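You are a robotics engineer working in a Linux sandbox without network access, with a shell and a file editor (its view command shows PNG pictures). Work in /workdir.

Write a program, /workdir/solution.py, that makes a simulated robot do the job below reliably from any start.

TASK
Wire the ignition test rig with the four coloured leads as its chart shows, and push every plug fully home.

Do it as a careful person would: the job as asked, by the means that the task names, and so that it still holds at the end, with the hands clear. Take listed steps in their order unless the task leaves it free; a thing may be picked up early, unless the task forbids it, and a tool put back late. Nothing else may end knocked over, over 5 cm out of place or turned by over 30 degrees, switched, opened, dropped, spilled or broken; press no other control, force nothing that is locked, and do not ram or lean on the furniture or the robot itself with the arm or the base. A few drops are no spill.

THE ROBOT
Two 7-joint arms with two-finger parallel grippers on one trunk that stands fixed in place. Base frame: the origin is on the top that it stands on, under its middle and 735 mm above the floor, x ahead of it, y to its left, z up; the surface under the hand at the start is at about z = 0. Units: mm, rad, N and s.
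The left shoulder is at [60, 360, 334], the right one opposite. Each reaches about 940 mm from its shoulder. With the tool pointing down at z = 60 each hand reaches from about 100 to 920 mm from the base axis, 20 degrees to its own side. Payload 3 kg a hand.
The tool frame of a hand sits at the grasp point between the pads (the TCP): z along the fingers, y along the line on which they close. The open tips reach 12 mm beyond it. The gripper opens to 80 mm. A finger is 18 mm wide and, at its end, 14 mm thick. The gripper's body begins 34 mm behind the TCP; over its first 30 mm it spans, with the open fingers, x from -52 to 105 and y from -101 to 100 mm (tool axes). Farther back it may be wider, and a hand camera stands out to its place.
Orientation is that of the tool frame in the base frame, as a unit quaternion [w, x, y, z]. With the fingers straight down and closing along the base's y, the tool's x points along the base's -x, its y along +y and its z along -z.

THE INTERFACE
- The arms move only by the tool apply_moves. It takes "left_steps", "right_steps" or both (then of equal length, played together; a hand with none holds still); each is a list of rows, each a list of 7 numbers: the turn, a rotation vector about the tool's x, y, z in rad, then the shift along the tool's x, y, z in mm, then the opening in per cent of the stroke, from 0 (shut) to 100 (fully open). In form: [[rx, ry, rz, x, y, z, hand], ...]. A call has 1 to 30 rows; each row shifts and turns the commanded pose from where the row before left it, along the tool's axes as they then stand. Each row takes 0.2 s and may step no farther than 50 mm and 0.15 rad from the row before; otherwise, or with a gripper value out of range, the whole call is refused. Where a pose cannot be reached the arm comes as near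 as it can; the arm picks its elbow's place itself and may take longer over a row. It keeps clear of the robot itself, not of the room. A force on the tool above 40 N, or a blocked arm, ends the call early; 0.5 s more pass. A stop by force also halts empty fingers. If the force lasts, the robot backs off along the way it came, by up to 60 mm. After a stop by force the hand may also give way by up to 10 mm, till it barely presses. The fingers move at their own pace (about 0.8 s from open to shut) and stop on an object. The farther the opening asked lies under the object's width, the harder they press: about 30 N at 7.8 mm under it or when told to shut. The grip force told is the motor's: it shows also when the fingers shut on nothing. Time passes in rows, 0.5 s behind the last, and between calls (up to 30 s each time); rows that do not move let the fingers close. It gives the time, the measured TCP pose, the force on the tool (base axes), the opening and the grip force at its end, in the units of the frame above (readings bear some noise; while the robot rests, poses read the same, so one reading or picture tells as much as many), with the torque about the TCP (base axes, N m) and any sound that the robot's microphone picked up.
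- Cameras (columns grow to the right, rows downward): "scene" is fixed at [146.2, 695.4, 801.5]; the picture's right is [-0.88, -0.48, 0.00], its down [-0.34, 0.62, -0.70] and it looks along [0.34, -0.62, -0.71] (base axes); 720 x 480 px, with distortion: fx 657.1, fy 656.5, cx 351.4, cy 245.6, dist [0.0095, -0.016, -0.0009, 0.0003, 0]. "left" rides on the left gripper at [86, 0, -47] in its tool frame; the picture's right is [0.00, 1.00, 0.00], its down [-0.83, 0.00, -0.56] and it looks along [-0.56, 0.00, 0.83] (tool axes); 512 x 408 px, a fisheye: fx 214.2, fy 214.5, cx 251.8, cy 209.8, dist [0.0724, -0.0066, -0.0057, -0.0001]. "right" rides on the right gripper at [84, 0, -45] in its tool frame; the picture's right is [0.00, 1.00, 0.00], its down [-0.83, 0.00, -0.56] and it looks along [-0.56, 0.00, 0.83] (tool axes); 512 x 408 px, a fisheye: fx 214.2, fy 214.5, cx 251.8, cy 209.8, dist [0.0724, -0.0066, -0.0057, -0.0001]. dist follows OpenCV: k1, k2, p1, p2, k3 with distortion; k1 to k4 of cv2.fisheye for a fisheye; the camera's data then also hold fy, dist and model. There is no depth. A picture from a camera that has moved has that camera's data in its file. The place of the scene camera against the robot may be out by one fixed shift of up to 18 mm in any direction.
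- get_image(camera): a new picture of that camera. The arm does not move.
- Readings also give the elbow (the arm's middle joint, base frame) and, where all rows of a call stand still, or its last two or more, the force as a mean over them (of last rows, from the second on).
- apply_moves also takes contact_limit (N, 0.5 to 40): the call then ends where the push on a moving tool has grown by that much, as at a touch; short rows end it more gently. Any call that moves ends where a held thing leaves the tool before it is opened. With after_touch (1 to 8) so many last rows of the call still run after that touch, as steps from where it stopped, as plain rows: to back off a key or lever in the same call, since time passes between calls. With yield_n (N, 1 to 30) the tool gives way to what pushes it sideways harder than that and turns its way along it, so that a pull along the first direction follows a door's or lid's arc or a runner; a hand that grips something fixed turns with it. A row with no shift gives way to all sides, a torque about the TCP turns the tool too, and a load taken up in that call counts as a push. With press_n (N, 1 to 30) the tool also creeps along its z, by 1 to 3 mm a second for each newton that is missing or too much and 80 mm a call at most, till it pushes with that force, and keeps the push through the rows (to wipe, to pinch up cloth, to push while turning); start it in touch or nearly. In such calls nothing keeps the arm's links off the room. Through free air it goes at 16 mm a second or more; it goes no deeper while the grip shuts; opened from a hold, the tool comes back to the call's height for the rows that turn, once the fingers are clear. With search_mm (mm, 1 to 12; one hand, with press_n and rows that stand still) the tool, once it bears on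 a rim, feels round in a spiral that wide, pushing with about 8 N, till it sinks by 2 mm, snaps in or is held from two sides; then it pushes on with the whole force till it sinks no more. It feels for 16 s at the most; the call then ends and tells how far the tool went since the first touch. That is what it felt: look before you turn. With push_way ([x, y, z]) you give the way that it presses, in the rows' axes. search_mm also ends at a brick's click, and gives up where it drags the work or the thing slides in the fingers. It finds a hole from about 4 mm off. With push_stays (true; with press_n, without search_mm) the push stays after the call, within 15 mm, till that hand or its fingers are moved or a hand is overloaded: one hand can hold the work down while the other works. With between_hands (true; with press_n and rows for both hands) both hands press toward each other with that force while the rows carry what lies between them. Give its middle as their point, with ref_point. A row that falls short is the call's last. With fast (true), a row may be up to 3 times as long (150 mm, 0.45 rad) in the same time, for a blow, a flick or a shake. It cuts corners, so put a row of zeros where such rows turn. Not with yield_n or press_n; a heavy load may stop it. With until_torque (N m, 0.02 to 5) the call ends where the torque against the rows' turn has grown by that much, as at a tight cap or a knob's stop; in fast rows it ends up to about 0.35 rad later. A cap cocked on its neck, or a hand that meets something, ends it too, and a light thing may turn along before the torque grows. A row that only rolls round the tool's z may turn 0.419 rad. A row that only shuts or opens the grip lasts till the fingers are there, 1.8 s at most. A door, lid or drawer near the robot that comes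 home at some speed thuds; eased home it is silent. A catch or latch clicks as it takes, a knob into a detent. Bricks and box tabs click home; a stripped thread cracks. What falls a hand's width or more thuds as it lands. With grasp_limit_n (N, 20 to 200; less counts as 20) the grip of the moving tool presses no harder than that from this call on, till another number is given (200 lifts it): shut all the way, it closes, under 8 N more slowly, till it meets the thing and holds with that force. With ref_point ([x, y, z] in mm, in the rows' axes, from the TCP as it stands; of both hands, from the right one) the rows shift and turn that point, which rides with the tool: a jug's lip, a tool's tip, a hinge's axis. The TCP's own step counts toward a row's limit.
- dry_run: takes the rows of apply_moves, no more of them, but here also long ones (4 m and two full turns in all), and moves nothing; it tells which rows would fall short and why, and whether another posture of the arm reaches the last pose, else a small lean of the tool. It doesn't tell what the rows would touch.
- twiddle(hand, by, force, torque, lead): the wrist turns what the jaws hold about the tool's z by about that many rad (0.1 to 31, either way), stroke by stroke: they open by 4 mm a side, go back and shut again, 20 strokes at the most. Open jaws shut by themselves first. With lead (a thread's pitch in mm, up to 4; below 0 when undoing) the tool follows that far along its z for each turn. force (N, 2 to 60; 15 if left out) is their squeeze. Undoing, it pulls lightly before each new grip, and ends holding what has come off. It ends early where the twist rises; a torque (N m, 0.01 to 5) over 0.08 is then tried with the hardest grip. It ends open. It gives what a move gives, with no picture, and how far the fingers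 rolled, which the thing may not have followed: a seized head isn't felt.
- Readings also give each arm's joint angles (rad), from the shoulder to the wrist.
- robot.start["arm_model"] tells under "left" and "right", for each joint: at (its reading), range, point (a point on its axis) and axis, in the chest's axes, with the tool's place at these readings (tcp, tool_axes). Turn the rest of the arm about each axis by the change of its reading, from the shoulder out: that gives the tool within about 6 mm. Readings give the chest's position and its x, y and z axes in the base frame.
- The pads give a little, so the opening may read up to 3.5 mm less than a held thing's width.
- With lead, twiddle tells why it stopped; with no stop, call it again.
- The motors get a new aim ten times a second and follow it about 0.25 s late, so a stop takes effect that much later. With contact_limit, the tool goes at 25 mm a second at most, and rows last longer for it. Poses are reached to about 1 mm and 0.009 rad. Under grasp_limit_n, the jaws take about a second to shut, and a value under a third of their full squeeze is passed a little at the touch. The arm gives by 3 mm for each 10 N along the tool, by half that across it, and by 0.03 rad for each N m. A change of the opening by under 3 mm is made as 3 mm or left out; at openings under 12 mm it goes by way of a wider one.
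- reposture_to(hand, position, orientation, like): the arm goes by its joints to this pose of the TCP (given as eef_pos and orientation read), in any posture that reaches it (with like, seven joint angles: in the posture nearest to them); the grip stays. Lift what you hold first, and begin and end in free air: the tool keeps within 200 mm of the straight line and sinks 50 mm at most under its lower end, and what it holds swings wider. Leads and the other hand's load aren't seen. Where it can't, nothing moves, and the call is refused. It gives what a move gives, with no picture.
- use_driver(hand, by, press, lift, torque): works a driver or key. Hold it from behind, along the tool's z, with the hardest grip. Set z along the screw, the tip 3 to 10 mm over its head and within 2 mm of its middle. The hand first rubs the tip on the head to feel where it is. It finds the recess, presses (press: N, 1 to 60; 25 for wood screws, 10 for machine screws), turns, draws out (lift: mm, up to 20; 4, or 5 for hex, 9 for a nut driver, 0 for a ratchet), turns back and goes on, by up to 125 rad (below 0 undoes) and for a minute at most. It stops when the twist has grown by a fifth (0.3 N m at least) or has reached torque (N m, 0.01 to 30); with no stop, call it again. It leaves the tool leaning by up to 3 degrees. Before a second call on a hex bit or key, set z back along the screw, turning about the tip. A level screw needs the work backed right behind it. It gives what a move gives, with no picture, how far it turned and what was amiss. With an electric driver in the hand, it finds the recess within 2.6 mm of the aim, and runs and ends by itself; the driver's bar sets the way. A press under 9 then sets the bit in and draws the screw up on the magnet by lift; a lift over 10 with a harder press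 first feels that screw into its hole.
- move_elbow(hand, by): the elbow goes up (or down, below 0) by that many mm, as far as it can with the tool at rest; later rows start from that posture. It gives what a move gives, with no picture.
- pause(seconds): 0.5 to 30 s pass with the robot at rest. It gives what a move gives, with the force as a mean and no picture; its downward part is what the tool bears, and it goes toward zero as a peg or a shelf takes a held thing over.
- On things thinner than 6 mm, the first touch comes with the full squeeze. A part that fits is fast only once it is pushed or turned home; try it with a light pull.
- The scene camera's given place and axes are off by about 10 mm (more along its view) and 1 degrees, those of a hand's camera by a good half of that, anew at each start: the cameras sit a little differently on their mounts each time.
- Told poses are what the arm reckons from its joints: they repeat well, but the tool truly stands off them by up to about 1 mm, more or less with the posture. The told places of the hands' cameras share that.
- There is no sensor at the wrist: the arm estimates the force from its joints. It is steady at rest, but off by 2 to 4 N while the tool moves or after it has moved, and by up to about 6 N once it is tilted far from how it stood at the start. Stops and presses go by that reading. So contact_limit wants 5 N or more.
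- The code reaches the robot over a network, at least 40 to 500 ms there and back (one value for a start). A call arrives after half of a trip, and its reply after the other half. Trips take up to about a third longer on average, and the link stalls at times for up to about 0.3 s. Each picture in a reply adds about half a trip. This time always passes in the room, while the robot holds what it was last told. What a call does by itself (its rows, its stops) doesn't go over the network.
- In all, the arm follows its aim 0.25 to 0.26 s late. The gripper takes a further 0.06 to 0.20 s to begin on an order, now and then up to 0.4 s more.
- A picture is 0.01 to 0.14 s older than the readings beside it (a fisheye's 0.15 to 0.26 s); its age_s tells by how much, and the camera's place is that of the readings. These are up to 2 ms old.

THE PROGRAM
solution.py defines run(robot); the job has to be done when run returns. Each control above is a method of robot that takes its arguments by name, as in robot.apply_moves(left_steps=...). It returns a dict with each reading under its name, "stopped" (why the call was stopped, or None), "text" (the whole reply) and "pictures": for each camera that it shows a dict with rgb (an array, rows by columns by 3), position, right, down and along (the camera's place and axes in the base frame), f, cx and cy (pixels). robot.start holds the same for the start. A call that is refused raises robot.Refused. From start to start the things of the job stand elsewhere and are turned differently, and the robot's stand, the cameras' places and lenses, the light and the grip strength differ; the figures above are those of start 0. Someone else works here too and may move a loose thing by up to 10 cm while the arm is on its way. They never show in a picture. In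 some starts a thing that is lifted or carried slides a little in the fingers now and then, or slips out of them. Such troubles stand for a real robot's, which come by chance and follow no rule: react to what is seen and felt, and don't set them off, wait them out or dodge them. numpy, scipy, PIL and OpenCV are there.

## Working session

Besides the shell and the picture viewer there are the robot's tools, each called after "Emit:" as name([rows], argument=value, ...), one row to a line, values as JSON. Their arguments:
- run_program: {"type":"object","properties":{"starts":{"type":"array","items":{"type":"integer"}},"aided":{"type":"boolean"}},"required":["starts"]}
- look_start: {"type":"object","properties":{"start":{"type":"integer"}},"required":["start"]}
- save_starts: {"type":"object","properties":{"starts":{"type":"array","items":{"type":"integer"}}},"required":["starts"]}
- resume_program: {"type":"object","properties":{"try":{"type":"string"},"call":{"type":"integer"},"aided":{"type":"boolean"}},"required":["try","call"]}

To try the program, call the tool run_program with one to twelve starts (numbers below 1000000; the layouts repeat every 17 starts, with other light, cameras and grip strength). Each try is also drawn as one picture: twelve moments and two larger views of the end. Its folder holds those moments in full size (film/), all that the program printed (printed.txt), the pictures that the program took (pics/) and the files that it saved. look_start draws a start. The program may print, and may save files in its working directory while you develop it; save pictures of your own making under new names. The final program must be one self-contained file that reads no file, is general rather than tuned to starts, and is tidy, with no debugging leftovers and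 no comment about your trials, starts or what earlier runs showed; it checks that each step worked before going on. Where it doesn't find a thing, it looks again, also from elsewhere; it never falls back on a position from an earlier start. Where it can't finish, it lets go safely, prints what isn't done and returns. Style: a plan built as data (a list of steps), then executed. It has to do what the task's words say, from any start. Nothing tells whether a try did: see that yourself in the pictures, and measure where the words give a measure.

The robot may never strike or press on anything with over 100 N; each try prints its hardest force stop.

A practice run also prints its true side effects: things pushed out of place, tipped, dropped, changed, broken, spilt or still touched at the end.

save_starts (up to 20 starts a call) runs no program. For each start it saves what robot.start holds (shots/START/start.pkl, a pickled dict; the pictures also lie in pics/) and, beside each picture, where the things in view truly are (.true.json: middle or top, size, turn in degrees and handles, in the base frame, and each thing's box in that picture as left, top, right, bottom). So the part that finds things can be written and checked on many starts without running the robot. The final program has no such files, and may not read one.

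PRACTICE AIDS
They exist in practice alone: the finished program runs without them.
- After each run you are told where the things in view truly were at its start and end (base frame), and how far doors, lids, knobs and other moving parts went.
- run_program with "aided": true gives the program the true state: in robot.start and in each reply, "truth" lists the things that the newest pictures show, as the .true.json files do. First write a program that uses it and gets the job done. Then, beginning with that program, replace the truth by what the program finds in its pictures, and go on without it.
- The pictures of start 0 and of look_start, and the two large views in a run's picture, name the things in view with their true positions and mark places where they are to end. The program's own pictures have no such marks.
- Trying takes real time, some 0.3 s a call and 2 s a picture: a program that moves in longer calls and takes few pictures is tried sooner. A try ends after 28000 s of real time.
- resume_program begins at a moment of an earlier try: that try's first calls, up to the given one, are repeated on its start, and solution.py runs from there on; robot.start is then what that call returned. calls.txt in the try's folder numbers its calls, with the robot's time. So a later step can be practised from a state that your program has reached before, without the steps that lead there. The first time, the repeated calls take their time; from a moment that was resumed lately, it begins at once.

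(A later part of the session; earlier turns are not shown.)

View /workdir/runs/024_start1023/film.png

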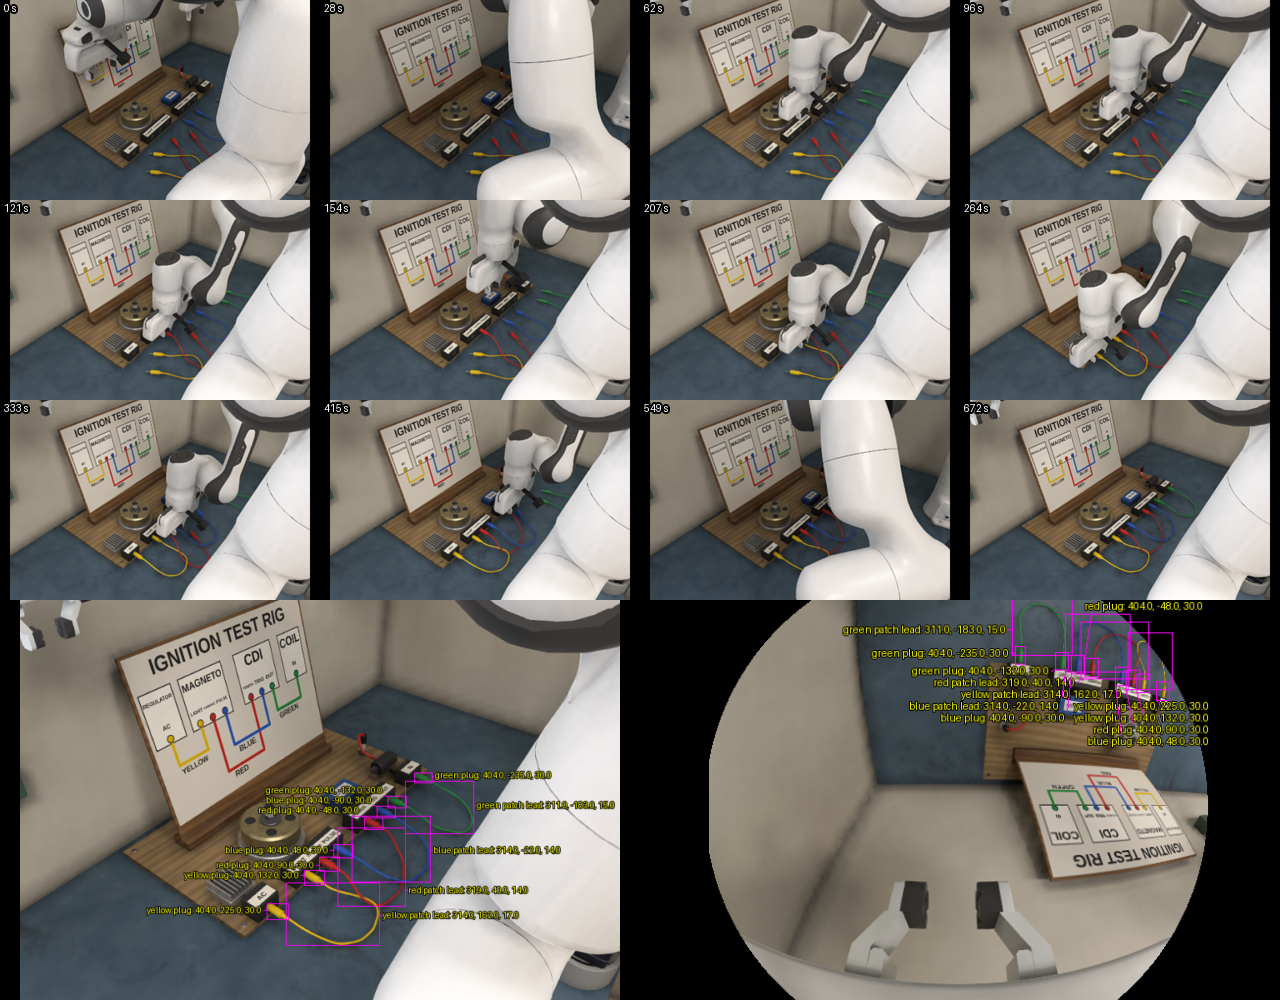

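View /workdir/runs/024_start1018/film.png

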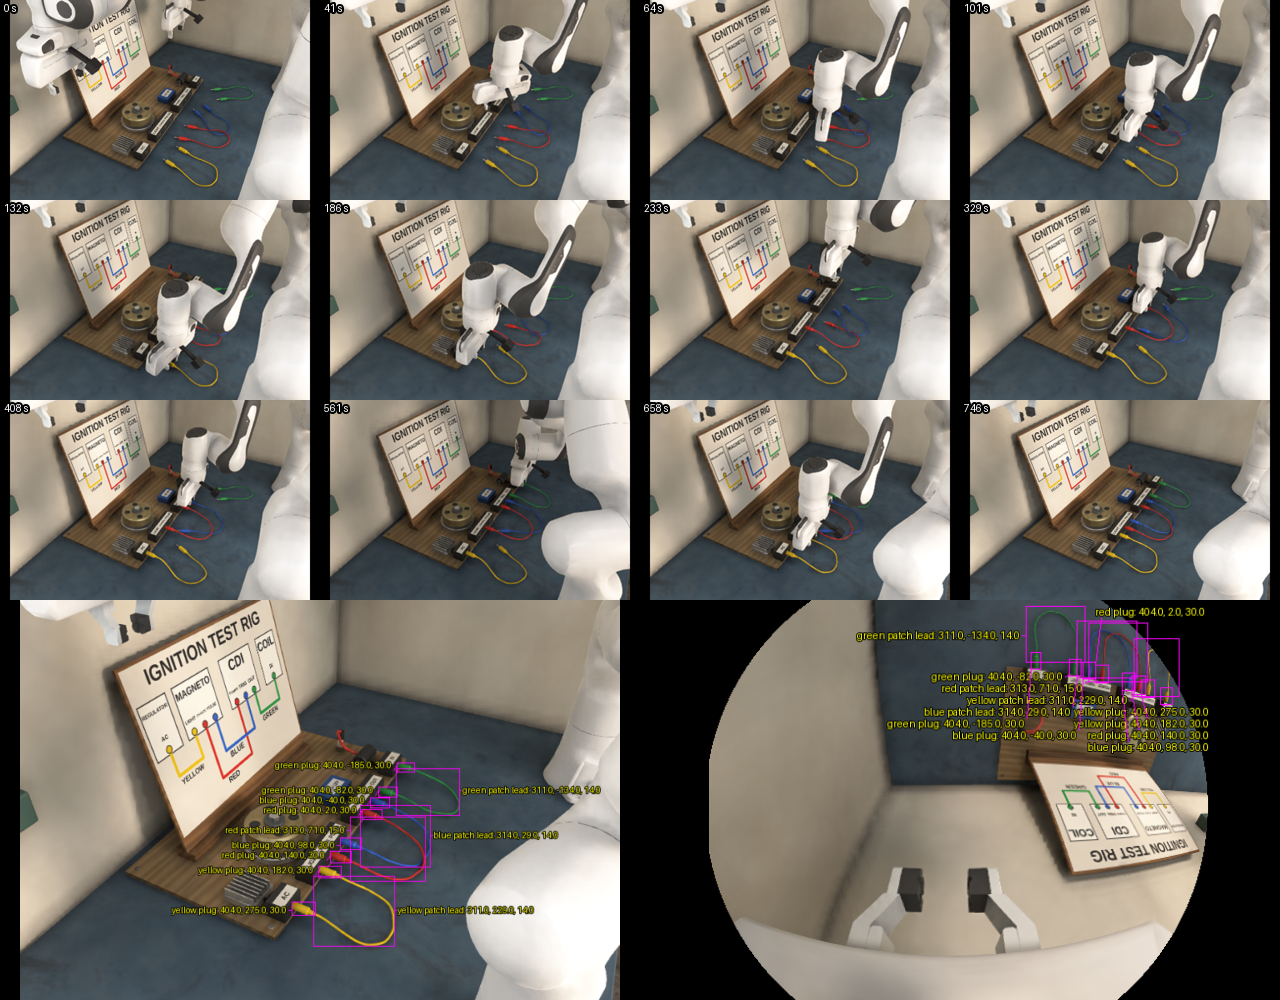

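```bash
cd /workdir && for d in runs/02[34]_start*/; do cmp -s $d/solution.py solution.py && same=same || same=DIFFERENT; echo "$(basename $d) [$same]: $(grep -v "don't lie as planned" $d/printed.txt | tr '\n' '|' | cut -c1-300)  replans=$(grep -c "don't lie as planned" $d/printed.txt)"; done; echo; echo "file access / aids / trial remarks:"; grep -n -i -E "open\(|pickle|imread|imwrite|\.load|\.save|truth|aided|debug|TODO|trial|start [0-9]|run [0-9]" solution.py; echo "imports:"; grep -n -E "^(import|from) " solution.py; python3 -m py_compile solution.py && echo compiles; tail -90 solution.py
```

```text
023_start1003 [same]: all plugs are home|  replans=2
023_start1004 [same]: all plugs are home|  replans=1
023_start1005 [same]: all plugs are home|  replans=3
023_start1006 [same]: wire: the red plug has slid in the fingers|all plugs are home|  replans=2
023_start1007 [same]: all plugs are home|  replans=0
023_start1008 [same]: wire: the yellow plug has slid in the fingers|all plugs are home|  replans=1
023_start1009 [same]: all plugs are home|  replans=0
023_start1010 [same]: all plugs are home|  replans=0
023_start1011 [same]: wire: the blue plug had to be pulled clear|wire: the blue plug had to be pulled clear|all plugs are home|  replans=4
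023_start1012 [same]: all plugs are home|  replans=0
023_start1013 [same]: all plugs are home|  replans=0
023_start1014 [same]: wire: the green plug had to be pulled clear|all plugs are home|  replans=1
024_start1015 [same]: all plugs are home|  replans=1
024_start1016 [same]: all plugs are home|  replans=0
024_start1017 [same]: all plugs are home|  replans=0
024_start1018 [same]: wire: the pin sticks in PULSE|all plugs are home|  replans=1
024_start1019 [same]: all plugs are home|  replans=0
024_start1020 [same]: all plugs are home|  replans=2
024_start1021 [same]: all plugs are home|  replans=1
024_start1022 [same]: all plugs are home|  replans=2
024_start1023 [same]: wire: the right hand was stopped in row 7 (right hand): the held thing left the tool; the commanded pose is now the measured one|all plugs are home|  replans=2
024_start1024 [same]: all plugs are home|  replans=0
024_start1025 [same]: all plugs are home|  replans=1
024_start1026 [same]: all plugs are home|  replans=0

file access / aids / trial remarks:
241:        trial = Rig(*values[6:])
242:        errors = [view.remount(values[:6]).project([trial.socket(index) for index in rings]) - list(rings.values())
369:        def gaps(trial):
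370:            plug = moved(start, trial)
374:        change = least_squares(lambda trial: np.concatenate([weights * gaps(trial), 1.5 * trial / spread]), change,
imports:
8:import heapq
9:import re
10:from collections import Counter
11:from dataclasses import dataclass
12:from functools import lru_cache
13:from itertools import product
15:import cv2
16:import numpy as np
17:from scipy.optimize import least_squares
18:from scipy.spatial.distance import cdist
19:from scipy.spatial.transform import Rotation
compiles
        rest = arm.force
        arm.grip(0.0)
        self.press(goal, rest, SHOULDER_FORCE, SEATED_FORCE)
        arm.grip(FINGER_ROOM + 2)

    def gap(self, view, socket):
        """How far a plug stands out of its socket; None if it doesn't show there."""
        home = self.seated(socket)
        amount = self.amount(view, home.colour)
        plug, share = max((fit_plug(view, amount, moved(home, [-out, 0, 0, 0, 0]), IN_SOCKET) for out in (0.0, 4.0, 8.0)),
                          key=lambda fit: fit[1])
        return (home.centre - plug.centre) @ home.axis if share > 0.5 else None

    def seat(self, socket):
        """Push home a plug that is in its socket but may not be fully in."""
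        self.tries[socket] += 1
        self.lying = None
        arm = self.use_for((self.arm.rig.socket(socket), self.arm.rig.yaw))
        arm.opening, arm.snapped = FINGER_ROOM + 2, False
        gap = self.gap(self.look_down_on(self.seated(socket).centre), socket)
        if gap is None:
            raise Trouble(f"the plug doesn't show in {SOCKET_NAMES[socket]}")
        arm.move(level(self.seated(socket).at(-gap - 27.0), CARRY_HEIGHT), step=20.0)
        self.press_shoulder(arm.rig.socket(socket), max(gap, 0.0))
        gap = self.gap(self.look_down_on(self.seated(socket).centre), socket)
        if not arm.snapped and (gap is None or gap > HOME_GAP):
            raise Trouble(f"the plug doesn't go home in {SOCKET_NAMES[socket]}")
        self.home.add(socket)

    def inspect(self):
        """Look at every plug from above; one that stands out isn't home."""
        groups = [range(0, 2), range(2, 4), range(4, 6), range(6, 8)][::self.arm.sign]
        for group in groups[::-1]:
            middle = np.mean([self.seated(socket).centre for socket in group], axis=0)
            self.use_for((middle, self.arm.rig.yaw))
            view = self.look_down_on(middle)
            for socket in self.home.intersection(group):
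                gap = self.gap(view, socket)
                if gap is None or gap > HOME_GAP:
                    self.home.discard(socket)
        self.inspected, self.lying = True, None

    # ---- the plan

    def make_plan(self):
        """The steps that are still to be done, as far as they can be told from what is known now."""
        unready = [side for side, arm in self.arms.items() if arm.table is None]
        if self.chart is None:
            steps = [("park", side) for side in unready] + [("calibrate", side) for side in unready]
            return steps + [("read_chart",), ("survey",)] if self.failures < 3 else []
        if self.inspected and not self.undone():
            return []
        if self.lying is None:
            return [("survey",)]
        waiting = {socket: plug for socket, plug in self.lying.items() if self.tries[socket] < MOST_TRIES}
        costs = [ASIDE_COST * 3 ** self.asides[socket] for socket in range(len(self.chart))]
        moves = plan_moves(self.arm.rig, self.chart, waiting, self.covers, self.wired, costs)
        self.expected = dict(self.lying)
        steps = [("seat", socket) for socket in sorted(self.wired - self.home) if self.tries[socket] < MOST_TRIES]
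        steps += [("wire", socket) if spot is None else ("set_aside", socket, spot) for socket, spot in moves]
        return steps + [("inspect",)] if steps or not self.inspected else []

    def carry_out(self, steps):
        """Do steps in their order; returns whether all of them came off."""
        for action, *arguments in steps:
            try:
                getattr(self, action)(*arguments)
            except Trouble as trouble:
                print(f"{action}: {trouble}")
                self.failures += 1
                return False
        return True

    def undone(self):
        return [name for socket, name in enumerate(SOCKET_NAMES) if socket not in self.home]


def run(robot):
    job = Job(robot)
    for _ in range(MOST_PLANS):
        plan = job.make_plan()
        if not plan:
            break
        if not job.carry_out(plan):
            if not job.carry_out([("let_go",)]):
                job.carry_out([("shake_off",)])
            job.carry_out([("unwind",)])
    if job.arm:
        job.carry_out([("park", job.arm.side)])
    print(f"not done: {', '.join(job.undone())}" if job.undone() else "all plugs are home")
```

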